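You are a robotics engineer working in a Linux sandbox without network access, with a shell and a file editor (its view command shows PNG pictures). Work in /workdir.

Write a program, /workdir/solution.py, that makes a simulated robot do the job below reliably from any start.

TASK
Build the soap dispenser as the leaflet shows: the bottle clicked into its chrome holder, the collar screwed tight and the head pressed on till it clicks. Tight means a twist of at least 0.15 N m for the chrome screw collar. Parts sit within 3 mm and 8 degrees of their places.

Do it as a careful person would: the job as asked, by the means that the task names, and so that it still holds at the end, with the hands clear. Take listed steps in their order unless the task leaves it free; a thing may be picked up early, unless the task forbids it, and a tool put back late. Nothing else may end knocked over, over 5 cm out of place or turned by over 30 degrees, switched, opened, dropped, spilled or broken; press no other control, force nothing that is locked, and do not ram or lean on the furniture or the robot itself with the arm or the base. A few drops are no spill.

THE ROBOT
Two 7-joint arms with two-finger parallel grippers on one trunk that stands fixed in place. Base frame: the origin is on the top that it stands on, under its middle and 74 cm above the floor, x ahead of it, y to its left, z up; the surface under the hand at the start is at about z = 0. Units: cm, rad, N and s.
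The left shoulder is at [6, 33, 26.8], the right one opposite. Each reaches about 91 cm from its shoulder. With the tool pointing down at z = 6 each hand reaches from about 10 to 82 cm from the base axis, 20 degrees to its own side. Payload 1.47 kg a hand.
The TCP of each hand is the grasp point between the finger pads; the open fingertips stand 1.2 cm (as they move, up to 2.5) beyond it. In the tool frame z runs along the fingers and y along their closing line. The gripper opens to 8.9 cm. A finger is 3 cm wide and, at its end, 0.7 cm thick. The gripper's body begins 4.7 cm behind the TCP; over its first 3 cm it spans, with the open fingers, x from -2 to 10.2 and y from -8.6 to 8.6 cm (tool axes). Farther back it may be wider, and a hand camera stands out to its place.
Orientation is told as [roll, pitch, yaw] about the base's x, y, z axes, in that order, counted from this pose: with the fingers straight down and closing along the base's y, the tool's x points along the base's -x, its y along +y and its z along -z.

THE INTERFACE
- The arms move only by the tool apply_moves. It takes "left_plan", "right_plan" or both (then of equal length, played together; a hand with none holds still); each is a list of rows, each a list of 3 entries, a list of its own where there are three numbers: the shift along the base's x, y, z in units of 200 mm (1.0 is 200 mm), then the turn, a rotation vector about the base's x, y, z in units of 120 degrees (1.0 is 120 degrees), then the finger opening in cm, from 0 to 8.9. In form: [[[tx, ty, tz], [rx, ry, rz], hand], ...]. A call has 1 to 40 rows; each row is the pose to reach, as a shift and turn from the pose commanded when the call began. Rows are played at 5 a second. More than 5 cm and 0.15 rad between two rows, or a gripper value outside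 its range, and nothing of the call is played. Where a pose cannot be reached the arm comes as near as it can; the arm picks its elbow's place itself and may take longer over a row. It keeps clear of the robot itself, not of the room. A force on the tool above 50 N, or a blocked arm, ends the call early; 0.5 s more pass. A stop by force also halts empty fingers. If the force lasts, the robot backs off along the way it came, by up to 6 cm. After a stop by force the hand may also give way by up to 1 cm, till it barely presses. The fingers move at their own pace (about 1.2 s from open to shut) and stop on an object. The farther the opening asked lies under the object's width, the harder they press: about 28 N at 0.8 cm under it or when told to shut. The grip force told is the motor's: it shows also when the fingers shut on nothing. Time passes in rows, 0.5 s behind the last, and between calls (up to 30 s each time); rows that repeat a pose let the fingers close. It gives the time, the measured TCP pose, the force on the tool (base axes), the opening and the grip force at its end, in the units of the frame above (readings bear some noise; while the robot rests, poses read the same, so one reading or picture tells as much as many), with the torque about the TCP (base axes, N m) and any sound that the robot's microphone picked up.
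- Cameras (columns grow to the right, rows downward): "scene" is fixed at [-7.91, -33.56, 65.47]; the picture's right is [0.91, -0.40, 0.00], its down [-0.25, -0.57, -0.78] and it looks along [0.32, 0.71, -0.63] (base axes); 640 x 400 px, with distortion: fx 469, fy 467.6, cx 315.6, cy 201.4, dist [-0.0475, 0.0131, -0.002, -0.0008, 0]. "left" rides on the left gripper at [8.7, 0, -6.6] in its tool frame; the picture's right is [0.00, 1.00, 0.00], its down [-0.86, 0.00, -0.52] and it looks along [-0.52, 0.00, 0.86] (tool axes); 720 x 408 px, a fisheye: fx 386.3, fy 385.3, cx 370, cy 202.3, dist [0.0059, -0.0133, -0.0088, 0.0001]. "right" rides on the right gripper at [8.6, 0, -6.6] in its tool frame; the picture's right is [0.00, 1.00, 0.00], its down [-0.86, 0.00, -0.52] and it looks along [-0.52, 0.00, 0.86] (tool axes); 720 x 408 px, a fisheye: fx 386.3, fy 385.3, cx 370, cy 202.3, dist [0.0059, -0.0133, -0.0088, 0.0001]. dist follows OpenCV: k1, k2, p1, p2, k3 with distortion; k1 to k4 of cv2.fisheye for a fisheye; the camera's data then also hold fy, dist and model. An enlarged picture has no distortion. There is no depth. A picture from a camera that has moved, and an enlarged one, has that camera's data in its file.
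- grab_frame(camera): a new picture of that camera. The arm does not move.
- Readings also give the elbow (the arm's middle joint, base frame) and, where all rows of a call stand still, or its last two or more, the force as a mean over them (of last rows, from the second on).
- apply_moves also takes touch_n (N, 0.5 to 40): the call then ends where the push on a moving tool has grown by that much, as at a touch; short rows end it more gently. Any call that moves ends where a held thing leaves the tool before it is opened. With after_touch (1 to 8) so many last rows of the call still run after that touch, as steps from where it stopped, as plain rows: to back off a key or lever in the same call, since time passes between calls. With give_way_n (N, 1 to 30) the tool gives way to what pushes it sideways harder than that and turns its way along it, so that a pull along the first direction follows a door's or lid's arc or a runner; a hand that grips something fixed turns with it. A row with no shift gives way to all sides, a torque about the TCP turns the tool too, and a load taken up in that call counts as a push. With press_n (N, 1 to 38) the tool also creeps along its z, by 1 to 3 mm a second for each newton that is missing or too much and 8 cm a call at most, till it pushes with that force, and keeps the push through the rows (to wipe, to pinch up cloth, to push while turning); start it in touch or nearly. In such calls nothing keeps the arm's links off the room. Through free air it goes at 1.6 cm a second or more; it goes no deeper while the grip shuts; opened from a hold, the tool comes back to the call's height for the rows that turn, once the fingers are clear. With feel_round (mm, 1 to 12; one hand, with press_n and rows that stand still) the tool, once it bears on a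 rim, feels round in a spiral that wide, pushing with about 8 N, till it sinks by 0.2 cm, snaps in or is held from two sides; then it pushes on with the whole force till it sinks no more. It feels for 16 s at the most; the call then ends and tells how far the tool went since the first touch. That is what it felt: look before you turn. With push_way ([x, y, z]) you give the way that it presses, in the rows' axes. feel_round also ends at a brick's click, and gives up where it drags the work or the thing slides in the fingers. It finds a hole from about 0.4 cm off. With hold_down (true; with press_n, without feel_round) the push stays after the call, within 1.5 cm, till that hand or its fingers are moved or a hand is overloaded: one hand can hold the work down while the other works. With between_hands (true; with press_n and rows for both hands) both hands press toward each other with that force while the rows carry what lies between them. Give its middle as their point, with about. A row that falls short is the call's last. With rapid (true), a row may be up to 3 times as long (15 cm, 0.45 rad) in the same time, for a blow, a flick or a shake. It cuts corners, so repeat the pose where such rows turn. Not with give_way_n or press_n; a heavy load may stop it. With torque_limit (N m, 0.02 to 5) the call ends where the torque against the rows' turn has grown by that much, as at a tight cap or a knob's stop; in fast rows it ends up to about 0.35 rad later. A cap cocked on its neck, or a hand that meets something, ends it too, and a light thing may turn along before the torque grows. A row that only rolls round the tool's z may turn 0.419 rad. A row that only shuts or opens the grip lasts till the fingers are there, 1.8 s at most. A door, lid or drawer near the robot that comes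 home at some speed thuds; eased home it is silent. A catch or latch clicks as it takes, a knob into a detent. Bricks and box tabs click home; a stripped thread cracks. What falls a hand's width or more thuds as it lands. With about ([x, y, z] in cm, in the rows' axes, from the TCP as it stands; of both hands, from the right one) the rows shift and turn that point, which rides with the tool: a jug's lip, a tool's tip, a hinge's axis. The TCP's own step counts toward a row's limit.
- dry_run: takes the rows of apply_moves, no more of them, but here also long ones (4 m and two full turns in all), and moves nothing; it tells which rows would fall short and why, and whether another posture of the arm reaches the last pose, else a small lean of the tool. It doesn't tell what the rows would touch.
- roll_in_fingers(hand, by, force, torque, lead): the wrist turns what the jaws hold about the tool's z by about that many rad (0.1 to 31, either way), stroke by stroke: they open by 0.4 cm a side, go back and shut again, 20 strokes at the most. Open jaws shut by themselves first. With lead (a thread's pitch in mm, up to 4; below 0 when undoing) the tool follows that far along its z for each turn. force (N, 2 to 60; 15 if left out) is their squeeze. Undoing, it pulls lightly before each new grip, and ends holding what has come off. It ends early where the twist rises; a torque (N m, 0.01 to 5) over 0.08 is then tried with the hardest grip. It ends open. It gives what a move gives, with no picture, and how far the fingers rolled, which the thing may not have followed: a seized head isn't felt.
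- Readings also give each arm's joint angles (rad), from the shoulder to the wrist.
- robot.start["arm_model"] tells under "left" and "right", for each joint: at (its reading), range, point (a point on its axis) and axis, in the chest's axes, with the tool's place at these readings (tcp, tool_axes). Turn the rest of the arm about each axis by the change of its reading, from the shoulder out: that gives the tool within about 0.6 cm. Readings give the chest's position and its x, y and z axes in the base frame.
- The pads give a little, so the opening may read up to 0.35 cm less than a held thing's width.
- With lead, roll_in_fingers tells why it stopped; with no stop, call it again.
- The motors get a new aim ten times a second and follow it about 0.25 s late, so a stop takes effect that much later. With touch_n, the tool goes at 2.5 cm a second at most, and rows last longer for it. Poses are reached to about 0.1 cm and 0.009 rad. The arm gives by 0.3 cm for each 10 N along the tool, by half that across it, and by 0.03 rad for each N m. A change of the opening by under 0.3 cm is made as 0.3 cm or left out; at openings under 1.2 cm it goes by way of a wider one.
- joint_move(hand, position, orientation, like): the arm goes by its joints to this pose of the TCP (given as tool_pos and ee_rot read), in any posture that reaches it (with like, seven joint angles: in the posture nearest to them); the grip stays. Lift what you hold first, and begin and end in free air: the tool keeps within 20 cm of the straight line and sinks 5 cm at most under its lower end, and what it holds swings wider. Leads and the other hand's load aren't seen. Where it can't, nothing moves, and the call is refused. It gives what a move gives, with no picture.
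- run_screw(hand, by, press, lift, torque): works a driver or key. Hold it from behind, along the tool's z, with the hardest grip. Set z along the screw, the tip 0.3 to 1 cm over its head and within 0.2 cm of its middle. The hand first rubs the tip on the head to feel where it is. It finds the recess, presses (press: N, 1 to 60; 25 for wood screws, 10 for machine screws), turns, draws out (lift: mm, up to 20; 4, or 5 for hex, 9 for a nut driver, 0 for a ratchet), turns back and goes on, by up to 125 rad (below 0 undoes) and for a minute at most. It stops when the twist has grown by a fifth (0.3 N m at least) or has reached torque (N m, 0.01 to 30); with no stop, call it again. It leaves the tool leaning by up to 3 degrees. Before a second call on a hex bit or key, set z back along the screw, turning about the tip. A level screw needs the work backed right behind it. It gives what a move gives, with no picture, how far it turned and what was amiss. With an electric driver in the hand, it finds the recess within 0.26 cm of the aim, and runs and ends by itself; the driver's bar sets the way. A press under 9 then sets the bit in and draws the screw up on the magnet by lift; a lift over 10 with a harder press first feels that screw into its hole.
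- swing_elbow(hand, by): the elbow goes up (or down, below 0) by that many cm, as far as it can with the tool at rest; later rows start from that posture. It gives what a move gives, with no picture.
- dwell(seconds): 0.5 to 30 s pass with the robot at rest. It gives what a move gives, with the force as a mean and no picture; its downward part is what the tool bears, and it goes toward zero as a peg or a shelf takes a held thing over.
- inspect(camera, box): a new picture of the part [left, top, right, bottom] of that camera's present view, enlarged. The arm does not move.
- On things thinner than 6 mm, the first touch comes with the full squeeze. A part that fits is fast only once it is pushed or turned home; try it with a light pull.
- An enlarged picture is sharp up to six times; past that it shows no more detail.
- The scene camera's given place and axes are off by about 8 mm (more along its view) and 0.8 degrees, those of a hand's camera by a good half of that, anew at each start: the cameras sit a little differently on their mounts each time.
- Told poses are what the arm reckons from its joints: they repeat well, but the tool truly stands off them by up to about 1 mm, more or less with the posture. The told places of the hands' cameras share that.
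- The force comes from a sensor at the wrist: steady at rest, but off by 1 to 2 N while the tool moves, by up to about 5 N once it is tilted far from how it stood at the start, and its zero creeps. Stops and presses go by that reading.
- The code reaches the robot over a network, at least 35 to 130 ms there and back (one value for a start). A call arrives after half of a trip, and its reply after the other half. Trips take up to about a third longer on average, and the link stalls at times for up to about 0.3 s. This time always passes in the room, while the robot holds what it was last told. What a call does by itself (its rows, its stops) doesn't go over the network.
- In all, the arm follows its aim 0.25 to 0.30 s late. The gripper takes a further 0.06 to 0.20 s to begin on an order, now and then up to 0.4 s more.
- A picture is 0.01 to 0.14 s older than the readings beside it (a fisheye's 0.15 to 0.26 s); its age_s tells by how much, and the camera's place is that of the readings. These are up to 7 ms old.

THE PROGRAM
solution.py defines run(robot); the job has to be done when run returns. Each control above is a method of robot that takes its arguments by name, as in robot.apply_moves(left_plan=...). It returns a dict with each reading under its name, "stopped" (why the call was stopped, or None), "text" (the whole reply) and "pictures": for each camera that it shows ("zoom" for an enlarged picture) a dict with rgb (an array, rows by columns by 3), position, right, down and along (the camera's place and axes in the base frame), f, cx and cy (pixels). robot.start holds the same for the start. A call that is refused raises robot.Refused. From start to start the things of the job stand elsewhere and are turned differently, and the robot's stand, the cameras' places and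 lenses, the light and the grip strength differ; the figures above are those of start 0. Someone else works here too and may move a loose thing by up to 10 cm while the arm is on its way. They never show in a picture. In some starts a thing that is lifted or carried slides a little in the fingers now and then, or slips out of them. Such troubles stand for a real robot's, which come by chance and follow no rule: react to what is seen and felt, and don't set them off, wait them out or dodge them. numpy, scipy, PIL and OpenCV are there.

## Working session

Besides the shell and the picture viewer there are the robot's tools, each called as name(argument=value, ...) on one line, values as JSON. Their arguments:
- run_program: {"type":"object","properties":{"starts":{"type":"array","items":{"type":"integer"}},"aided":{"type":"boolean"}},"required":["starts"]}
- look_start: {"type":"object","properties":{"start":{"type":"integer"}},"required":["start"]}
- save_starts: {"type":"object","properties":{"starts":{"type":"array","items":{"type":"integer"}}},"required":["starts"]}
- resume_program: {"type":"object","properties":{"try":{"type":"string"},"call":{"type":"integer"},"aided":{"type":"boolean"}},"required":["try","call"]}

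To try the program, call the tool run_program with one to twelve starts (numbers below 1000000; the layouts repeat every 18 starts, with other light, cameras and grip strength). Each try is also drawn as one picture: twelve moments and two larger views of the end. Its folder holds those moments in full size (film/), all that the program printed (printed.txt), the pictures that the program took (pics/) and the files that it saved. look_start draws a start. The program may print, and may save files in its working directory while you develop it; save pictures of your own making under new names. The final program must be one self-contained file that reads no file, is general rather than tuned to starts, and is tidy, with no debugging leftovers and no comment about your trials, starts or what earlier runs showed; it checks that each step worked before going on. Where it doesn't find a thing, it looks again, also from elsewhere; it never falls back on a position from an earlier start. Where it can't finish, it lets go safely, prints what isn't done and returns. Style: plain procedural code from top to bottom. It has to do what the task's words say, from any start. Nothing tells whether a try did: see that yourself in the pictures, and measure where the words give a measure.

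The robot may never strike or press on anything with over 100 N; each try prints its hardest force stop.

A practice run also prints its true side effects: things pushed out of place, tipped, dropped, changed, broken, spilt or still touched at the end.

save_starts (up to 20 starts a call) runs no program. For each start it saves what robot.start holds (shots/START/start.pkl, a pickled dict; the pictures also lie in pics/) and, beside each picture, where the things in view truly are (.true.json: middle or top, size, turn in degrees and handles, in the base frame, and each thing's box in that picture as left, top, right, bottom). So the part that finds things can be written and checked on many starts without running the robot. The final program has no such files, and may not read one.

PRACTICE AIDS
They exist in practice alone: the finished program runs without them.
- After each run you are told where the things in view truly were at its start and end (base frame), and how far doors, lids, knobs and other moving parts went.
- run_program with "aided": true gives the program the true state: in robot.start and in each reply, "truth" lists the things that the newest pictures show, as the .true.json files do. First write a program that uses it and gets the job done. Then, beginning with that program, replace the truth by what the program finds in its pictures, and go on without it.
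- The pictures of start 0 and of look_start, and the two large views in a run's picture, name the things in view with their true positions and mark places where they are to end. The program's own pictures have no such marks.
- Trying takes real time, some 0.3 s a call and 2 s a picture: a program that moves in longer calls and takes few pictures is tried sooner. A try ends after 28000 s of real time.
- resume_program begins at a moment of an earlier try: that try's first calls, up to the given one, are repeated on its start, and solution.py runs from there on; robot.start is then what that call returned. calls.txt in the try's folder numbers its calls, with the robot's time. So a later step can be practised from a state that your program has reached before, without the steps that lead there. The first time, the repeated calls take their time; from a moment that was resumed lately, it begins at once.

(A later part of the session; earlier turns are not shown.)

```bash
cd /workdir && sed -n 861,1320p solution.py
```

```text
    The robot may add a detour to a move by the joints, so low down an empty hand rather keeps to straight lines.
    A load is carried no higher than need be.
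    Rehearse: an opening of the fingers for which the way is only sought.
    """
    balls, start, opening = obstacles(hand), joints(hand), rehearse or state[hand + "_opening"]
    load = np.vstack([load_points(hand), [0, opening / 2, 2], [0, -opening / 2, 2]])

    def room(path):
        return robot_gaps(hand, path, opening, balls, load)

    stops = np.array([start, posture, *lifted(hand, start), *lifted(hand, posture),
                      *lifted(hand, (start + posture) / 2)[1:], [0, -0.3, 0, 1.9, 0, 1.5, 0],
                      *[angles for side, angles in trail if side == hand][-4:]])
    poses = chain(hand, stops)[0]
    poses[1] = pose
    ends = np.c_[poses[:2, :3, 3], room(stops[:2])]
    lowness = (29 - np.minimum.outer(poses[:, 2, 3], poses[:, 2, 3])).clip(0) * (not held)
    highness = 0.15 * (poses[:, 2, 3] - 25).clip(0) * bool(held)
    unturned = abs(poses[:, None] - poses)[..., :3, :3].max((2, 3)) < 0.03
    straight = unturned & (lowness > 0) & (cdist(stops, stops, "chebyshev") < 1.2)
    costs = np.where(cdist(stops, stops) > 0.02, 1 + cdist(stops, stops), np.inf)
    costs[0, 1] = 1
    known, refusals, here = np.isinf(costs), [], 0
    if not rehearse:
        trail.extend([(hand, start), (hand, posture)])
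    while here != 1:
        total, onward = dijkstra((costs + highness + lowness * ~straight).T, indices=1, return_predecessors=True)
        if np.isinf(total[here]):
            shunned.append((hand, posture))
            return False
        route = [here]
        while route[-1] != 1:
            route.append(onward[route[-1]])
        unchecked, there = [leg for leg in zip(route, route[1:]) if not known[leg]], route[1]
        for a, b in unchecked:
            known[a, b], costs[a, b] = True, leg_cost(hand, stops[a], stops[b], ends, room)
        if unchecked:
            continue
        if rehearse:
            break
        if straight[here, there] and not slide(hand, poses[there], min(0.5, 0.8 * ends[1, 3])):
            straight[here, there] = False
        elif straight[here, there] or swing(hand, poses[there], stops[there]):
            trail.insert(-1, (hand, stops[there]))
            here = there
        else:
            costs[slice(None) if there in refusals else here, there] = np.inf
            refusals.append(there)
    return True


def in_reach(hand, pose, by_rows=False):
    """Whether the robot itself holds that the tool can get there."""
    now = tool(hand)
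    row = [((pose - now)[:3, 3] / 20).tolist(), (turn_vector(pose[:3, :3] @ now[:3, :3].T) / (120 * DEGREE)).tolist()]
    text = state["robot"].dry_run(**{hand + "_plan": [row + [float(openings[hand])]]})["text"]
    return "every row is in reach" in text or (not by_rows and "another posture of the arm reaches" in text)


def is_clear(hand, path, least=0.5):
    """Whether the tool can follow these poses from where it is, with that much room or about as much as it has now."""
    angles, reached = solve(hand, path, np.tile(joints(hand), (len(path), 1)))
    gaps = robot_gaps(hand, angles, state[hand + "_opening"], obstacles(hand), load_points(hand))
    return reached.all() and gaps.min() > min(least, 0.9 * gaps[0]) and in_reach(hand, path[-1], True)


def go_to_any(hand, poses, costs=0.0, descent=0.0):
    """Travels to the handiest of the tool poses from which the tool can go down that far."""
    angles, strain = postures(hand, poses)
    gaps = robot_gaps(hand, angles, state[hand + "_opening"], obstacles(hand))
    costs = np.where(gaps > 0.4, costs + strain + 0.04 * length(angles - joints(hand)) + (2.5 - gaps).clip(0), np.inf)
    for k in np.argsort(costs)[:np.isfinite(costs).sum()]:
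        if in_reach(hand, shifted(poses[k], -descent * UP)) and travel(hand, poses[k], angles[k]):
            return
    raise RuntimeError(f"the {hand} arm cannot get there")


def park(hand):
    """Raises the hand out of the other one's way."""
    if length((parking(hand) - tool(hand))[:3, 3]) > 1 and not travel(hand, parking(hand), state["parked"][hand]):
        move(hand, shifted(tool(hand), 4 * UP), touch_n=8)
        raise RuntimeError(f"the {hand} arm has no clear way back")


def view_from(hand, point, distance, leans):
    """Brings the camera to look at the point, leaning by one of these angles from straight down; opens the fingers."""
    park(other_than(hand))
    leaning = frame(axes=turn(np.outer(np.pi + np.array(leans), X))) @ frame(-distance * UP)
    cameras = frame(point) @ yawed(np.arange(12) * np.pi / 6)[None] @ leaning[:, None]
    go_to_any(hand, cameras.reshape(-1, 4, 4) @ inverse(mounts[hand]), np.repeat(np.arange(len(leans)), 12))
    grip(hand, 8.9)


def with_either_hand(spot, action):
    """Does the action with the hand that has the spot in easier reach, or else the other; gives the hand."""
    first, second = sorted(SIDE, key=lambda hand: abs(length(spot[:2] - [6, 33 * SIDE[hand]]) - 38))
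    try:
        action(first)
        return first
    except RuntimeError:
        action(second)
        return second


def view(point, distance, leans=(0, 0.3, 0.6)):
    """Brings the camera of either hand to look at the point; gives the hand."""
    return with_either_hand(point, lambda hand: view_from(hand, point, distance, leans))


# ---------------------------------------------------------------- the survey

def calibrate(hand):
    """Finds the hand's camera mount, and gives the pictures of the fingers that it rests on."""
    pictures = []
    for opening, box in ((1.8, (250, 168, 490, 408)), (4.5, (250, 168, 490, 408)), (8.9, (166, 0, 574, 408))):
        grip(hand, opening)
        pictures.append(look(hand, box=box))
    if fit_mount(hand, pictures) < 0.2:
        mounts[hand] = CAMERA_MOUNT
        raise RuntimeError(f"the {hand} camera does not show the fingers")
    return pictures


def perches(name):
    """Rows (pose, spread) where a part may rest off the table: in its socket, or tipped over the rim of its place."""
    if name in ON_BOARD and "board" in places:
        spreads = [0.2, 0.2, 0, 0, 0, 0], [0.1 * SHAPES[name]["height"]] * 2 + [0.1, 0.2, 0.2, 0]
        return [(places["board"] @ ON_BOARD[name], spread) for spread in spreads]
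    if name == "bottle" and name in taken:
        tipped = places["holder"] @ yawed(np.arange(4) * np.pi / 2) @ frame([-2.6, 0, 5.4], turn(1.3 * Y))
        return [(pose, [0.7, 0.7, 0.4, 0.2, 0.2, 0.1]) for pose in tipped]
    if name == "chamber" and name in taken and built:
        tipped = places["holder"] @ yawed(np.arange(8) * np.pi / 4) @ frame([-2.5, 0, 7.8], turn(0.65 * Y))
        return [(pose, [0.3, 0.3, 0.4, 0.15, 0.15, 0]) for pose in tipped]
    return []


def best_guess(name, pictures, low, high, enough=0.85):
    """The score and pose of the best sighting in an area. One that is refuted, or in another thing, counts less."""
    best, perched = (0.0, None), [seek(name, pose, pictures, spread) for pose, spread in perches(name)]
    others = [(skin_of(other), 0.8) for other in PARTS if other in places and other != name]
    if name in PARTS and "holder" in places:
        low, high = np.clip([low, high], *work_area(30))
        others += [(state["bags"][:, :3], 2.5), (skin_of("holder"), 2.3 * (name == "bottle"))]
    for degrees in RESTS[name]:
        for score, pose in guesses(name, degrees, pictures, low, high) + perched:
            middle = middle_of(name, pose)
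            doubts = sum(length(middle - spot) < 1.5 for other, spot in refuted if other == name)
            doubts += middle[2] < 10 and any((length(points - middle) < least).any() for points, least in others)
            best = max(best, (score * 0.6 ** doubts, pose), key=lambda guess: guess[0])
        if best[0] > enough * USUAL_SCORE[name]:
            break
    return best


def true_up(pictures, finger_pictures, things):
    """Corrects both camera mounts so that all pictures agree on the things."""
    fingers = [(picture, finger_shape(picture["opening"])) for picture in finger_pictures]
    rough = {**mounts, **things}

    def moved(change):
        return {name: nudged(rough[name], step) for name, step in zip(rough, change.reshape(-1, 6))}

    def sightings(change):
        poses = moved(change)
        return ([(p, shape, inverse(poses[p["hand"]])) for p, shape in fingers]
                + [(p, SHAPES[name], inverse(p["tool"] @ poses[p["hand"]]) @ poses[name])
                   for p in pictures for name in things])

    spread = [0.1, 0.1, 0.1, 0.01, 0.01, 0.01] * 2 + [1, 1, 0, 0, 0, 0.03] * len(things)
    poses = moved(adjust(sightings, spread, np.geomspace(0.8, 0.02, 24)))
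    mounts.update({hand: poses[hand] for hand in SIDE})


def work_area(ahead):
    """Opposite corners of the part of the table round the holder."""
    x, y = places["holder"][:2, 3]
    return (1, y - 46), (x + ahead, y + 46)


def read_survey(pictures, finger_pictures):
    """Enters into 'places' all that the pictures show of the things not yet built in; gives those plainly seen."""
    plain = set()
    for name in set(places) - {"stand", "holder", "leaflet", *built}:
        del places[name]
    if finger_pictures:
        things = {name: best_guess(name, pictures, (8, -60), (55, 60)) for name in ("holder", "seal", "collar")}
        true_up(pictures, finger_pictures, {name: pose for name, (score, pose) in things.items() if score > 0.25})
    for name in places:
        cover_thing(pictures, name)
    for name in RESTS:
        if name in places:
            continue
        if name == "holder":
            score, pose = best_guess(name, pictures, (8, -45), (50, 45))
        elif name in ON_BOARD and name not in taken and "board" in places:
            score, pose = 1, places["board"] @ ON_BOARD[name]
        else:
            score, pose = best_guess(name, pictures, *work_area(45 if name == "leaflet" else 30))
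        if score > 0.45 * USUAL_SCORE[name]:
            places[name] = pose
            cover_thing(pictures, name)
        elif name in ("holder", "leaflet"):
            raise RuntimeError(f"the {name} is not in sight")
        if score > 0.7 * USUAL_SCORE[name]:
            plain.add(name)
        if name == "board":
            state["bags"] = find_bags(pictures)
            for picture in pictures:
                cover_balls(picture, state["bags"])
    x, y = places["holder"][:2, 3]
    state["room"] = np.array([[-50, y - 86], [x + 42, y + 95]])    # the walls round the bolted holder
    return plain


def survey():
    """Looks over the whole table with both hands, each time from somewhat other places."""
    pictures, finger_pictures = [], []
    first = "holder" not in places
    for hand, side in SIDE.items():
        for x, y in ((27, 46), (33, 26), (27, 7)):
            spot = [x, y * side, 0] + (not first) * random.uniform(-4, 4, 3) * LEVEL
            view_from(hand, spot, 52, (0, 0.2))
            pictures.append(look(hand))
        if first:
            finger_pictures += calibrate(hand)
    for picture in pictures:
        cover_hand(picture)
    return read_survey(pictures, finger_pictures)


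def comb_table(name):
    """Seeks a part from nearer by, stretch by stretch, from the holder outward."""
    holder = places["holder"][:3, 3]
    spots = np.array([[x, holder[1] + y, 0] for y in (0, 22, -22, 44, -44) for x in (holder[0] + 12, holder[0] / 2)])
    best = 0.5 * USUAL_SCORE[name], places.pop(name, None)
    for spot in spots + random.uniform(-3, 3, spots.shape) * LEVEL:
        try:
            pictures = [look_past_hand(view(spot, 29))]
        except RuntimeError:
            continue
        cover_others(pictures, name)
        best = max(best, best_guess(name, pictures, spot[:2] - 18, spot[:2] + 18), key=lambda guess: guess[0])
        if best[0] > 0.75 * max(USUAL_SCORE[name], 0.4):
            break
    if best[1] is None:
        raise RuntimeError(f"the {name} is not in sight")
    places[name] = best[1]


def find_missing(name):
    """Seeks this part, and any that was lost in handling, unless their places are known."""
    missing = [part for part in PARTS if part not in places and part in {name, *taken}]
    plain = survey() if missing else ()
    for part in missing:
        if part not in plain:
            comb_table(part)
    if name not in places:
        comb_table(name)


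# ---------------------------------------------------------------- choosing a grasp

# part -> the bands by which it may be gripped, the best first: low end, high end and width
BANDS = {"bottle": [(0.5, 8.5, 5.8)], "seal": [(0.6, 0.9, 3.8), (0.0, 0.15, 2.96)],
         "chamber": [(7.3, 10.6, 2.22), (2.5, 5.6, 0.53)], "ball": [(0.5, 0.6, 1.1)], "spring": [(0.1, 2.5, 1.58)],
         "piston": [(1.8, 5.75, 1.0)], "collar": [(0.0, 2.35, 4.55)], "head": [(2.52, 2.66, 3.12), (0.1, 1.6, 1.69)]}

# part -> how far under its width the fingers are told to close
SQUEEZE = {"bottle": 0.8, "seal": 0.3, "chamber": 0.8, "ball": 0.5, "spring": 0.4, "piston": 0.8,
           "collar": 0.85, "head": 1.6}

# part -> the height up to which the fingers must leave it free, so that it can go in
FREE_END = {"bottle": 3.9, "seal": 0.3, "chamber": 6.2, "ball": 0.0, "spring": 0.85, "piston": 2.3,
            "collar": -0.5, "head": -1.0}

# part -> heights of its lowest point: where it first meets the dispenser, where it is let go, and at home
HEIGHTS = {"bottle": (3.9, 0.6, 0.52), "seal": (11.9, 11.8, 11.32), "chamber": (12.2, 6.2, 1.53),
           "ball": (12.7, 12.7, 8.15), "spring": (12.55, 11.85, 8.5), "piston": (12.55, 10.6, 10.6),
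           "collar": (17.4, 11.0, 10.3), "head": (17.4, 16.9, 16.27)}


def equal_poses(name, pose):
    """All poses in which the part looks as it does in this one, in steps of 15 degrees."""
    if name in ROUND:
        axis = UP if name == "ball" else pose[:3, 2] * (-1 if name == "spring" and pose[2, 2] < 0 else 1)
        level = unit(np.cross(axis, X) if abs(axis[2]) > 0.99 else np.cross(UP, axis))
        foot = middle_of(name, pose) - axis * SHAPES[name]["height"] / 2
        pose = frame(foot, np.c_[np.cross(level, axis), level, axis])
    poses = pose @ yawed(np.arange(0, 360, {"head": 360, "bottle": 90}.get(name, 15)) * DEGREE)
    if name == "spring" and tilt(pose) > 1:
        poses = np.concatenate([poses, poses @ frame(2.6 * UP, FINGERS_DOWN)])
    return poses


def holds(name, band, axes, free):
    """Poses of the part between the pads that leave its lower end free, and how firm each is."""
    low, high, width = band
    tip = fingertip(width)
    spots = np.mgrid[-4:4.1:0.125, 0:1, tip - 3:tip + 3.5:0.1].reshape(3, -1).T
    poses = frame(spots - axes[:, 2] * (low + high) / 2, axes)
    x, _, z = put(poses, np.outer(np.linspace(low, high, 30), UP)).T
    inset = np.minimum(1.46 - abs(x), 1.87 - abs(z - tip + 2))
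    firm = ((inset > 0.08).mean(0) * max(1, (high - low) / 2.6)).clip(0, 1) * (inset.max(0) / 0.3).clip(0, 1)
    good = (firm > 0.3) & (put(inverse(poses), np.array([[-1.5, 0, tip], [1.5, 0, tip]]))[..., 2].min(1) > free)
    firm *= 0.75 + 0.25 * inset.max(0).clip(0, 1) - 0.05 * abs(x[inset.argmax(0), range(len(spots))])
    poses, firm = poses[good], firm[good]
    wider = SHAPES[name]["points"] @ axes.T
    wider = wider[abs(wider[:, 1]) > width / 2 + 0.05] * [1, 0, 1]
    x, _, z = (poses[:, None, :3, 3] + wider[spaced(wider, 0.15)]).T
    room = np.maximum(abs(x) - 1.5, z - tip).min(0, initial=0.3)
    firm = (firm + room) * (room > 0.12)
    order = np.argsort(-firm)[:np.count_nonzero(firm)]
    order = order[np.sort(spaced(poses[order, :3, 3] * [0.3, 0, 1], 0.009 * np.sqrt(len(order))))]
    return poses[order], firm[order]


def lean(poses):
    """How far the fingers point away from straight down."""
    return np.pi - tilt(poses)


def worth_of(gap):
    """What so much room round the fingers adds to a grasp's merit."""
    return 1.5 * np.clip(gap, 0, 0.35) + 0.1 * np.clip(gap, 0, 1.5) - 9 * (gap < 0.1)


def surroundings(name, margin=0.0):
    """Balls on all that a hand could meet at this part."""
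    balls = obstacles(None, name) + [0, 0, 0, margin]
    return np.vstack([balls[length(balls[:, :3] - places[name][:3, 3]) < 30], KEEP_OUT])


def grasps(name, band, goals, free, balls):
    """Rows (merit, tool pose, part in the tool frame) of the grasps that have room and can serve a goal."""
    width, own = band[2], with_radius(SHAPES[name]["skin"], 0)
    starts, found = equal_poses(name, places[name]), []
    most = 180 if tilt(places[name]) > 2.8 else 130
    for pitch, spin in np.mgrid[-most:most + 1:10, 0:360:15 if name == "head" else 360].reshape(2, -1).T * DEGREE:
        axes = turn(-pitch * Y) @ FINGERS_DOWN @ turn(spin * UP)
        back = frame(axes=axes.T)
        here, there = (ends[(lean(ends @ back) < 1.6) & (abs((ends @ back)[:, 2, 1]) < 0.55)]
                       for ends in (starts, goals))
        poses, firm = holds(name, band, axes, free) if len(here) and len(there) else ((), ())
        if not len(poses):
            continue
        room = 2 * hand_gaps(inverse(poses), width + 1, own, -99)
        merit = firm + room.clip(0, 0.35) - 0.4 * lean(there @ back).min() ** 2 + 0.2 * min(pitch, 0)
        merit -= 0.4 * abs(axes[1, 1]) * (name == "head")
        tools, merit = inverse(poses[room > 0.15]), merit[room > 0.15]
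        for start in here:
            over_table = hand_gaps(start @ tools, width, own[:0])
            hope, best = merit + worth_of(over_table), (-3, 0)
            for k in np.argsort(-hope):
                if hope[k] > best[0] + 0.03:
                    wide, shut = (hand_gaps(start @ tools[k:k + 1], width + more, balls)[0] for more in (1, 0))
                    best = max(best, (min(hope[k], merit[k] + worth_of(min(wide, shut + 0.1))), k))
            if best[0] > -3:
                pose = start @ tools[best[1]]
                found.append((best[0] - 0.4 * lean(pose) ** 2, pose, inverse(tools[best[1]])))
    return sorted(found, key=lambda row: -row[0])[:400]


def pinches(name, width, balls):
    """Rows like those of grasps, for fingertips that stand round the part any way at all, just above its floor."""
    own, start, found = with_radius(skin_of(name), 0), equal_poses(name, places[name])[0], []
    spots = own[spaced(own[:, :2], 0.6), :3] * LEVEL + (max(own[:, 2].min(), 0) + 0.25) * UP
    for yaw, pitch in np.mgrid[0:360:10, -50:51:10].reshape(2, -1).T * DEGREE:
        axes = turn(yaw * UP) @ turn(pitch * Y) @ FINGERS_DOWN
        poses = frame(spots - axes @ [-1.5 * np.sign(pitch), 0, fingertip(1.8)], axes)
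        x, y, z = put(inverse(poses), own[:, :3]).T
        between = (abs(x) < 1.4) & (abs(y) < width / 2 + 0.5) & (z < 2.3)
        share = between.mean(0) - 0.1 * abs((y * between).sum(0)) / between.sum(0).clip(1)
        share *= hand_gaps(poses, width + 1, own, -99) > 0.25
        best = np.argsort(-share)[:min(6, np.count_nonzero(share > 0.1))]
        merits = 2 * share[best] + worth_of(hand_gaps(poses[best], width + 1, balls)) - 0.4 * pitch ** 2
        found += [(merit, pose, inverse(pose) @ start) for merit, pose in zip(merits, poses[best]) if merit > -3]
    return sorted(found, key=lambda row: -row[0])[:400]


def clear_ways(hand, opening, pose, posture, grasp, balls, lifts):
    """Yields shifts along which the hand can leave a grasp, first up and then straight on, with the last posture."""
    back, axis = -pose[:3, 2], (pose @ grasp)[:3, 2]
    out = unit((pose[:3, 3] - [6, 33 * SIDE[hand], 0]) * LEVEL)
    ways = unit(np.array([UP, UP + back, back, UP + 0.5 * out, UP + X, UP + axis, 0.2 * UP + axis, axis, UP - axis]))
    for lift in lifts:
        for way in ways[ways[:, 2] > 0.1]:
            shifts = lift * UP + np.outer([0, 0.5, 1, 1.5, 2, 3, 4, 5, 6, 7, 8], way)
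            angles, reached = solve(hand, shifted(pose, shifts), np.tile(posture, (len(shifts), 1)))
            if reached.all() and robot_gaps(hand, angles, opening, balls).min() > 0.06:
                yield shifts, angles[-1]


def comes_free(name, shifts, balls):
    """Whether the part can follow these shifts from where it lies."""
    part, gaps = cKDTree(skin_of(name)), []
    for shift in (STILL, *shifts[2:]):
        centres, radii = balls[:, :3] - shift, balls[:, 3]
        near = length(centres - centres.clip(part.mins, part.maxes)) - radii < 0.7
        gaps.append((part.query(centres[near])[0] - radii[near]).min(initial=0.7))
    return min(gaps[1:]) > min(0.2, gaps[0] - 0.03 + 0.1 * (gaps[0] < 0.1)) and gaps[-1] > 0.6


def hover(name):
    """How far above the place where it is let go a part is brought first."""
    return HEIGHTS[name][0] - HEIGHTS[name][1] + 4


def landing(hand, name, opening, grasp, goals, balls):
    """The handiest of the goals for a part that is held so: its cost, the tool's pose there and the posture above."""
    poses = goals @ inverse(grasp)
    above, strain = postures(hand, shifted(poses, hover(name) * UP))
    below, reached = solve(hand, poses, above)
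    strain = np.where(reached, strain + 0.02 * length(above - joints(hand)), np.inf)
    best = np.inf, None, None
    for k in np.argsort(strain):
        if strain[k] < best[0]:
            gap = robot_gaps(hand, np.linspace(below[k], above[k], 3), opening, balls)
            cost = strain[k] + (0.4 - gap[0]).clip(0) + 0.4 * (2 - gap[2]).clip(0)
            if gap.min() > 0.08 and cost < best[0] and in_reach(hand, poses[k]):
                best = cost, poses[k], above[k]
    return best


def best_plan(name, width, rows, goals):
    """The best of these grasps by which either hand can bring the part to one of the goals, or None."""
    balls, opening = {hand: obstacles(hand, name) for hand in SIDE}, width + 1
    own, options, plans = with_radius(skin_of(name), 0), [], []
    for hand in SIDE if rows else ():
        angles, strain = postures(hand, np.array([row[1] for row in rows]))
        merits = np.array([row[0] for row in rows]) - 0.25 * (strain + 0.03 * length(angles - joints(hand)))
        order = np.argsort(-merits)[:np.isfinite(merits).sum()]
        options += [(merits[k], hand, angles[k], *rows[k][1:]) for k in (*order[:40], *order[40::7])]
    for merit, hand, posture, pose, grasp in sorted(options, key=lambda option: -option[0]):
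        if robot_gaps(hand, posture[None], opening, balls[hand])[0] < 0.06:
            continue
        setting = hand, opening, pose, posture, grasp, balls[hand]
        way, above = next(((shifts[-1], end) for shifts, end in clear_ways(*setting, [0])
                           if hand_gaps(shifted(pose, shifts), opening, own).min() > 0.05), (None, None))
        out = next((shifts for shifts, _ in clear_ways(*setting, [0, 0.7])
                    if comes_free(name, shifts, balls[hand])), None)
        if way is not None and out is not None and in_reach(hand, pose) and in_reach(hand, shifted(pose, way)):
            cost = landing(hand, name, opening, grasp, goals, balls[hand])[0]
            if cost < np.inf and travel(hand, shifted(pose, way), above, rehearse=opening):
                plans.append(dict(merit=merit - 0.25 * cost, hand=hand, width=width, pose=pose, grasp=grasp,
                                  way=way, posture=above, out=out))
        if len(plans) == 3:
            break
    return max(plans, key=lambda plan: plan["merit"], default=None)


def plan_grasp(name, goals, free):
    """A plan to bring the part to one of the goals, or None. Firm grasps come first, then roomier ones."""
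    best = None
    for band in BANDS[name]:
        for margin in (0, 0.5):
            plan = best_plan(name, band[2], grasps(name, band, goals, free, surroundings(name, margin)), goals)
            if plan and (not best or plan["merit"] > best["merit"] + 0.3):
                best = plan
            if best and best["merit"] > 0:
```

```bash
cd /workdir && sed -n 1321,1780p solution.py
```

```text
                return best
    return best


def plan_pinch(name):
    """A plan to take the part from whatever side has room and to put it elsewhere as it lies, or None."""
    foot = middle_of(name, places[name]) * LEVEL + skin_of(name)[:, 2].min() * UP
    goals = free_places(name, shifted(equal_poses(name, places[name])[0], -foot))
    plans = (best_plan(name, width, pinches(name, width, surroundings(name)), goals) for width in (2.7, 4.2, 6.5))
    return next((dict(plan, pinch=True) for plan in plans if plan), None)


def in_dispenser(height):
    """The pose of a part at that height over the holder, the head's nozzle toward the robot."""
    poses = shifted(places["holder"], height * UP) @ yawed(np.arange(4) * np.pi / 2)
    return poses[poses[:, 0, 1].argmax()]


def entry_poses(name):
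    return equal_poses(name, in_dispenser(HEIGHTS[name][1]))


def free_places(name, rest):
    """Poses of the part at that rest on a few open stretches of the table, its top never toward the leaflet."""
    low, high = work_area(18)
    spots = np.mgrid[20:high[0]:2, low[1]:high[1]:2, 0:1].reshape(3, -1).T * 1.0
    balls = np.vstack([obstacles(None, name), with_radius(in_dispenser(15)[:3, 3], 3)])
    room = (cdist(spots[:, :2], balls[:, :2]) - balls[:, 3] - 0.5 * balls[:, 2].clip(0, 22)).min(1)
    spots = spots[np.argsort(0.03 * length(spots - places[name][:3, 3]) - room.clip(0, 10))]
    chosen = {0, (length(spots - spots[0]) > 20).argmax()}
    if held:
        stretch = length(spots - [6, 33 * SIDE[held["hand"]], 0])
        chosen |= {(abs(stretch - easy) < 7).argmax() for easy in (35, 49)}
    poses = yawed(np.arange(12) * np.pi / 6) @ rest
    if tilt(rest) > 0.1:
        poses = np.concatenate([poses, poses @ yawed(np.pi)])
    return np.concatenate([shifted(poses[poses[:, 0, 2] < 0.3], spots[k] + 0.05 * UP) for k in chosen])


# ---------------------------------------------------------------- close looks

def size_of(name):
    return length(SHAPES[name]["points"] - SHAPES[name]["height"] / 2 * UP).max()


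def look_past_hand(hand, point=None, half=0.0):
    """A picture in which all is marked that the hand and its load hide."""
    picture = cover_hand(look(hand, point, half))
    if held:
        cover(picture, put(inverse(mounts[hand]) @ held["pose"], SHAPES[held["name"]]["faces"]), 15)
    return picture


def close_pictures(hand, name):
    """Two pictures of a thing: from here, and after a level step to where the camera is most nearly over it."""
    pictures, middle = [look_past_hand(hand)], middle_of(name, places[name])
    steps = np.mgrid[-12:13:2, -12:13:2, 0:1].reshape(3, -1).T
    cameras = shifted(tool(hand), steps) @ mounts[hand]
    merit = (matches(pictures[0], SHAPES[name], inverse(cameras) @ places[name], 1)[1]
             + 2 * unit(cameras[:, :3, 3] - middle)[:, 2] - 0.02 * abs(length(steps) - 6))
    for step in steps[np.argsort(-merit)[:40:2]]:
        if is_clear(hand, shifted(tool(hand), np.linspace(STILL, step, 6))):
            glide(hand, shifted(tool(hand), step))
            break
    pictures.append(look_past_hand(hand, middle, size_of(name) + 2))
    cover_others(pictures, name)
    return pictures


def find_near(name, pictures):
    """Seeks a loose part where it was last seen, then farther round. Notes its place; tells whether it was found."""
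    spot, usual = middle_of(name, places[name]), max(USUAL_SCORE[name], 0.4)
    found = [polished(name, places[name], pictures, 0.3, 0.1)]
    for reach, needed in ((3.5, 0.8), (13, 0.6)):
        if name in taken or name not in ON_BOARD:
            found.append(best_guess(name, pictures, spot[:2] - reach, spot[:2] + reach, 1.5))
        score, pose = max(found, key=lambda guess: guess[0])
        if score > needed * usual:
            places[name] = pose
            refit_neighbours(name, pictures)
            return True
    return False


def refit_neighbours(name, pictures):
    """Trues up the things round a part. The margin that is kept round the leaflet yields to a part that lies in it."""
    for other in neighbours(name):
        places[other] = fit(other, places[other], pictures, [0.2, 0.2, 0, 0, 0, 0.04])
    x, y, z = put(inverse(places["leaflet"]), skin_of(name)).T
    inside = (y - 0.73 * z)[abs(x) < 21].max(initial=-9) + 2.1
    if 0 < inside < 4:
        places["leaflet"] = places["leaflet"] @ frame(inside * Y)


def neighbours(name):
    """The loose parts within 4 cm of this one, the nearest first."""
    points = {other: skin_of(other) for other in loose_parts()}
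    gaps = {other: cdist(points[other], points[name]).min() for other in points if other != name}
    return [other for other in sorted(gaps, key=gaps.get) if gaps[other] < 4]


def loose_parts():
    return [name for name in PARTS if name in places and name not in built]


def refute(name, why):
    """Notes that the part is not where it was thought to lie."""
    if on_dispenser(name):
        raise RuntimeError(f"the {name} {why}")
    refuted.append((name, middle_of(name, places[name])))
    lose(name, why)


def lose(name, why):
    """Forgets the part's place, so that it is sought anew."""
    held.clear()
    taken.add(name)
    del places[name]
    raise RuntimeError(f"the {name} {why}")


# ---------------------------------------------------------------- taking and setting down

# part -> the tilts, in degrees, at which it may be set down, the best first; from a slant it tips to rest
SET_DOWN = {"bottle": (90, 0), "seal": (0, 55, 78), "chamber": (83,), "ball": (0,), "spring": (0, 90),
            "piston": (94,), "collar": (0, 30, 90), "head": (0, 74, 100)}


def feel_load():
    """Notices when the held part is no longer in the fingers. Over the dispenser it may have fallen into place."""
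    if held and (state[held["hand"] + "_gripper_force"] < 4 or state[held["hand"] + "_opening"] < held["width"] - 0.4):
        name, places[held["name"]] = held["name"], tool(held["hand"]) @ held["pose"]
        if not on_dispenser(name):
            lose(name, "has slipped out of the fingers")
        held.clear()
        places[name] = in_dispenser(HEIGHTS[name][1])
        raise RuntimeError(f"the {name} has slipped out over the dispenser")


def on_dispenser(name):
    """Whether the part is the next to go in, and was last seen about upright over the holder."""
    leeway = 1.7 if name == "chamber" else 1
    return (name == PARTS[len(built)] and name in taken and name in places and tilt(places[name]) < 0.5 * leeway
            and length((middle_of(name, places[name]) - places["holder"][:3, 3])[:2]) < 1.5 * leeway)


def back_off():
    """Returns a hand that is among the things to where it came from."""
    if state["way back"]:
        hand, pose = state["way back"]
        state["way back"] = None
        glide(hand, pose, 1.0)


def park_both():
    back_off()
    for hand in SIDE:
        park(hand)


def nearest_to(pose, poses):
    return poses[abs(poses - pose)[:, :3, :3].sum((1, 2)).argmin()]


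def close_in(name, plan):
    """Goes to the planned grasp by way of a close look; tells whether the part lies as the plan has it."""
    hand, opening = plan["hand"], plan["width"] + 1
    grip(hand, opening)
    if not travel(hand, shifted(plan["pose"], plan["way"]), plan["posture"]):
        return False
    if not find_near(name, close_pictures(hand, name)):
        shunned.append((hand, plan["posture"]))
        study(name)
        return False
    pose = nearest_to(plan["pose"], equal_poses(name, places[name]) @ inverse(plan["grasp"]))
    change, path = abs(pose - plan["pose"]), shifted(pose, np.linspace(STILL, plan["way"], 12))
    room = hand_gaps(path, opening, obstacles(hand, name)).min()
    if change[:3, 3].max() > 1.5 or change[:3, :3].max() > 0.2 or room < 0.04:
        return False
    state["way back"] = hand, path[-1]
    glide(hand, path[-1])
    for k in (3, 1, 0):
        if move(hand, path[k], 0.4, touch_n=5) and move(hand, path[k], 0.1, touch_n=4):
            break
    if length((tool(hand) - pose)[:3, 3]) > 0.3:
        raise RuntimeError(f"the hand has stopped short of the {name}")
    return still_there(hand, name)


def still_there(hand, name):
    """Whether as much of the part as the hand can see lies where it was found."""
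    picture = look_past_hand(hand, middle_of(name, places[name]), size_of(name) + 1)
    cover_others([picture], name)
    found, shown = matches(picture, SHAPES[name], to_camera(picture) @ places[name][None], 0.15)
    return shown[0] < 0.25 or found[0] > 0.4 * USUAL_SCORE[name] * shown[0]


def close_on(name, plan):
    """Closes the fingers on the part and notes how they hold it. In a mere pinch it may turn, and is looked at anew."""
    hand, width = plan["hand"], plan["width"]
    if "pinch" in plan:
        grip(hand, 0.2)
        width = state[hand + "_opening"]
        find_near(name, [look_past_hand(hand)])
    elif name == "seal" and width < 3 and tilt(places[name]) > 2.8:
        grip(hand, width + 0.4)    # on its back it offers so little hold that the fingers first rest on its flange
        move(hand, shifted(tool(hand), -0.5 * UP), 0.03, touch_n=2)
    pose = nearest_to(plan["grasp"], inverse(tool(hand)) @ equal_poses(name, places[name]))
    if "pinch" not in plan:
        grip(hand, max(width - SQUEEZE[name], 0.2))
        pose = shifted(pose, -middle_of(name, pose) * Y)
    if abs(state[hand + "_opening"] - width + 0.05) > 0.25 or state[hand + "_gripper_force"] < 4:
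        grip(hand, plan["width"] + 1.0)
        refute(name, "is not between the fingers")
    held.update(hand=hand, name=name, width=width, pose=pose)
    taken.add(name)
    note_load()


def pick_up(name, planner, *wishes):
    """Lifts the part in a grasp that the planner finds for these wishes; tells whether it finds one."""
    for _ in range(6):
        park_both()
        plan = planner(name, *wishes)
        if not plan:
            return False
        if close_in(name, plan):
            break
    else:
        raise RuntimeError(f"the {name} does not lie as it seemed to")
    close_on(name, plan)
    hand, start = plan["hand"], tool(plan["hand"])
    for shift in plan["out"][[0, 6]]:
        if shift.any() and move(hand, shifted(start, shift), 0.4, touch_n=10):
            feel_load()
            move(hand, start, 0.4, touch_n=10)
            let_go()
            raise RuntimeError(f"the {name} is caught on something")
    state["way back"] = hand, shifted(start, plan["out"][-1])
    back_off()
    return True


def load_picture():
    hand, name = held["hand"], held["name"]
    return cover_hand(look(hand, middle_of(name, tool(hand) @ held["pose"]), size_of(name) + 1.5))


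def note_load():
    """Notes how the part lies in the fingers, and as the shape "load" those of its edges that show there."""
    hand, name = held["hand"], held["name"]
    picture = load_picture()
    pose = fit(name, tool(hand) @ held["pose"], [picture], [0.05, 0.05, 0.01, 0, 0, 0.02], 0.12)
    held["pose"], pose = inverse(tool(hand)) @ pose, to_camera(picture) @ pose
    points, normal, offset, weight = edge_offsets(picture, SHAPES[name], pose, 0.15)
    points[:, :2] += unit(normal) * (offset / length(normal) * points[:, 2] / picture["f"])[:, None]
    plain = weight >= min(0.6, np.median(weight))
    points, tangents = put(inverse(pose), points[plain]), unit(normal[plain] @ [Y, -X]) @ pose[:3, :3]
    rays = points - inverse(pose)[:3, 3]
    SHAPES["load"] = dict(SHAPES[name], faces=np.zeros((0, 4, 3)), normals=np.zeros((0, 3)), points=points,
                          tangents=tangents, one=-rays, other=rays, flatness=0, sketches={})


def measure_load():
    """Finds how the part lies in the fingers now: it may have slid or swung between the pads."""
    name, before, axes = held["name"], held["pose"], tool(held["hand"])
    pictures, stiffness = [load_picture()], 50 if name in ("bottle", "ball") else 10

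    def rate(tries, slack):
        slid = length(middle_of(name, tries) - middle_of(name, before))
        swung = length((tries - before)[:, :3, 2])
        return likeness("load", axes @ tries, pictures, slack) - 0.1 * np.sqrt(slid + stiffness * swung)

    changes = np.mgrid[-1.5:1.55:0.1, 0:1, -0.8:1.55:0.1, 0:1, -0.35:0.36:0.05, 0:1].reshape(6, -1).T
    tries = nudged(before, changes, SHAPES[name]["height"] / 2)
    spread = [0.1, 0.03, 0.1, 0, 0.1 / stiffness, 0]
    tries = np.array([before] + [inverse(axes) @ fit("load", axes @ pose, pictures, spread, 0.08, axes)
                                 for pose in tries[np.argsort(-rate(tries, 0.08))[:16:2]]])
    held["pose"] = tries[rate(tries, 0.025).argmax()]
    if likeness("load", axes @ held["pose"][None], pictures, 0.025)[0] < 0.18:
        find_swung_load(pictures)
    if name == "head":
        held["pose"] = held["pose"] @ yawed(nozzle_turn(axes @ held["pose"], pictures))


def nozzle_turn(pose, pictures):
    """How far the head has spun about its own axis from that pose, if its nozzle is plainly seen."""
    angles = np.linspace(-0.6, 0.6, 121)
    scores = np.convolve(likeness("nozzle", pose @ yawed(angles), pictures, 0.07), [0.25, 0.5, 0.25], "same")
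    return angles[(scores.clip(0.22) - 0.1 * np.sqrt(abs(angles))).argmax()]


def find_swung_load(pictures):
    """Seeks the held part by its whole shape, wherever it may have swung about the pads."""
    name, axes = held["name"], tool(held["hand"])
    pivot = put(inverse(held["pose"]), (fingertip(held["width"]) - 1) * UP[None])[0, 2]
    changes = np.mgrid[-2:2.1:0.2, 0:1, -1:2.1:0.2, 0:1, -1.6:1.61:0.08, 0:1].reshape(6, -1).T
    tries = axes @ nudged(held["pose"], changes, pivot)
    pose = tries[likeness(name, tries, pictures, 0.2).argmax()]
    pose = fit(name, pose, pictures, [0.2, 0.03, 0.2, 0, 0.1, 0], 0.2, axes)
    swung, unswung = likeness(name, np.array([pose, axes @ held["pose"]]), pictures, 0.06)
    if swung > unswung + 0.1:
        held["pose"] = inverse(axes) @ pose
        note_load()


def carry(goals, leeway):
    """Brings the held part over the handiest of the goals and gives that one; None if none can be reached.

    Leeway: how much higher the part may be let go, should the hand have no room at a goal.
    """
    hand, name = held["hand"], held["name"]
    for _ in range(3):
        measure_load()
        for ends in (goals, shifted(goals, leeway * UP)):
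            _, pose, posture = landing(hand, name, held["width"] + 1, held["pose"], ends, obstacles(hand))
            if pose is not None:
                break
        else:
            break
        if travel(hand, shifted(pose, hover(name) * UP), posture):
            state["way back"] = hand, tool(hand)
            return pose @ held["pose"]
    return None


def let_go():
    hand, width = held["hand"], held["width"]
    places[held["name"]] = tool(hand) @ held["pose"]
    held.clear()
    grip(hand, width + 0.5)
    grip(hand, width + 1)


def releases(name):
    """The poses in which a part may be let go, the best first: on the table, or just above if the fingers need room.

    A part that lies upside down may at worst be moved as it is.
    """
    rests = [resting(name, degrees) for degrees in SET_DOWN[name]]
    raised = [shifted(rest, 1.2 * UP) for rest in rests if tilt(rest) > 1.2]
    return rests + raised + [resting(name, 180)] * bool(tilt(places[name]) > 2.8)


def set_down():
    """Puts the held part on an open stretch of the table: as it should rest, or else as it hangs in the fingers."""
    hand, name = held["hand"], held["name"]
    lowest = max(load_points(hand)[:, 2].max(), fingertip(held["width"]) + 0.2)
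    for rest in releases(name) + [frame(lowest * UP, FINGERS_DOWN) @ held["pose"]]:
        goal = carry(free_places(name, rest), 0.3)
        if goal is not None:
            break
    else:
        raise RuntimeError(f"there is no room to set the {name} down")
    measure_load()
    pose = goal @ inverse(held["pose"])
    glide(hand, shifted(pose, 3 * UP))
    move(hand, shifted(pose, -0.1 * UP), 0.15, touch_n=3)
    feel_load()
    let_go()
    back_off()


def set_aside(name):
    """Moves a part to an open stretch of the table; tells whether a hand could get at it."""
    for rest in releases(name):
        if pick_up(name, plan_grasp, free_places(name, rest), -9 if tilt(rest) > 0.1 else 0.2):
            set_down()
            return True
    return False


def dig_out(name):
    """Sets a part aside, if need be after a nearer look and after its neighbours; tells whether that worked."""
    if set_aside(name):
        return True
    study(name)
    others = [other for other in neighbours(name) if other != "ball"]
    return set_aside(name) or any(set_aside(other) and set_aside(name) for other in others)


def blocks_holder(name):
    points = put(inverse(places["holder"]) @ places[name], SHAPES[name]["skin"])
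    return abs(points[:, :2]).max(1).min() < 3.2


def gets_hemmed_in(name):
    """Whether a part lies so near the holder that it could not be taken any more when its turn comes."""
    now = dict(places)
    if length((middle_of(name, places[name]) - places["holder"][:3, 3])[:2]) > 14:
        return False
    places.update({earlier: in_dispenser(HEIGHTS[earlier][2]) for earlier in PARTS[:PARTS.index(name)]})
    plan = plan_grasp(name, entry_poses(name), FREE_END[name])
    places.clear()
    places.update(now)
    return not plan


def clear_holder():
    """Sets aside the parts that lie in the holder, and those that the bottle would hem in."""
    for name in loose_parts():
        if name != "bottle" and blocks_holder(name) and not dig_out(name):
            raise RuntimeError(f"no hand can get the {name} out of the holder")
    for name in loose_parts():
        park_both()
        if name != "bottle" and name not in ON_BOARD and state["mishaps"] < 5 and gets_hemmed_in(name):
            dig_out(name)


def fetch(name):
    """Takes up the part so that it can go in. What hinders that, or the part itself, is put elsewhere first."""
    for k in range(8):
        if pick_up(name, plan_grasp, entry_poses(name), FREE_END[name]):
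            return
        if k % 2 == 0:
            study(name)
        elif not any(set_aside(other) for other in [name] + neighbours(name)):
            if not pick_up(name, plan_pinch):
                break
            set_down()
    raise RuntimeError(f"no hand can get at the {name}")


def study(name):
    """Takes a nearer look at a loose part, from above."""
    if not find_near(name, close_pictures(view(middle_of(name, places[name]), 28), name)):
        refute(name, "is not where it was seen")


# ---------------------------------------------------------------- putting a part in

# part -> the thing that it is aimed at, the hardest push on it in the fingers, and how much too high it may be let go
ENTRIES = {"bottle": ("holder", 8, 1.5), "seal": ("bottle", 3, 0.3), "chamber": ("seal", 4, 0.3),
           "ball": ("chamber", 3, 1.5), "spring": ("chamber", 3, 0.3), "piston": ("chamber", 20, 0.3),
           "collar": ("chamber", 4, 0.3), "head": ("collar", 3, 0.0)}


def height_of(hand):
    return tool(hand)[2, 3]


def tips_at(hand):
    return height_of(hand) - fingertip(openings[hand])


def press(hand, force, depth, done=bool, stride=0.2):
    """Pushes down step by step till done(), or up to that force or depth, and eases off; tells whether it got so far.

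    The arm yields sideways under the load. Each step makes up for that, so that nothing is levered,
    and gives way only to a clear push from the side, as that of a chamfer.
    """
    start, zero = tool(hand)[:3, 3], state[hand + "_force"] * LEVEL
    sent = gone = aside = STILL
    for _ in range(60):
        push = state[hand + "_force"] - zero
        if done() or push[2] > force or gone[2] < -depth:
            break
        aside = aside + unit(push * LEVEL) * np.clip(0.04 * (length(push[:2]) - 0.8 - 0.08 * push[2]), 0, 0.1)
        step = (aside + 0.015 * push - gone).clip(-0.15, 0.15) * LEVEL - min(stride, force / 40) * UP
        if play(hand, step, STILL, 1):
```

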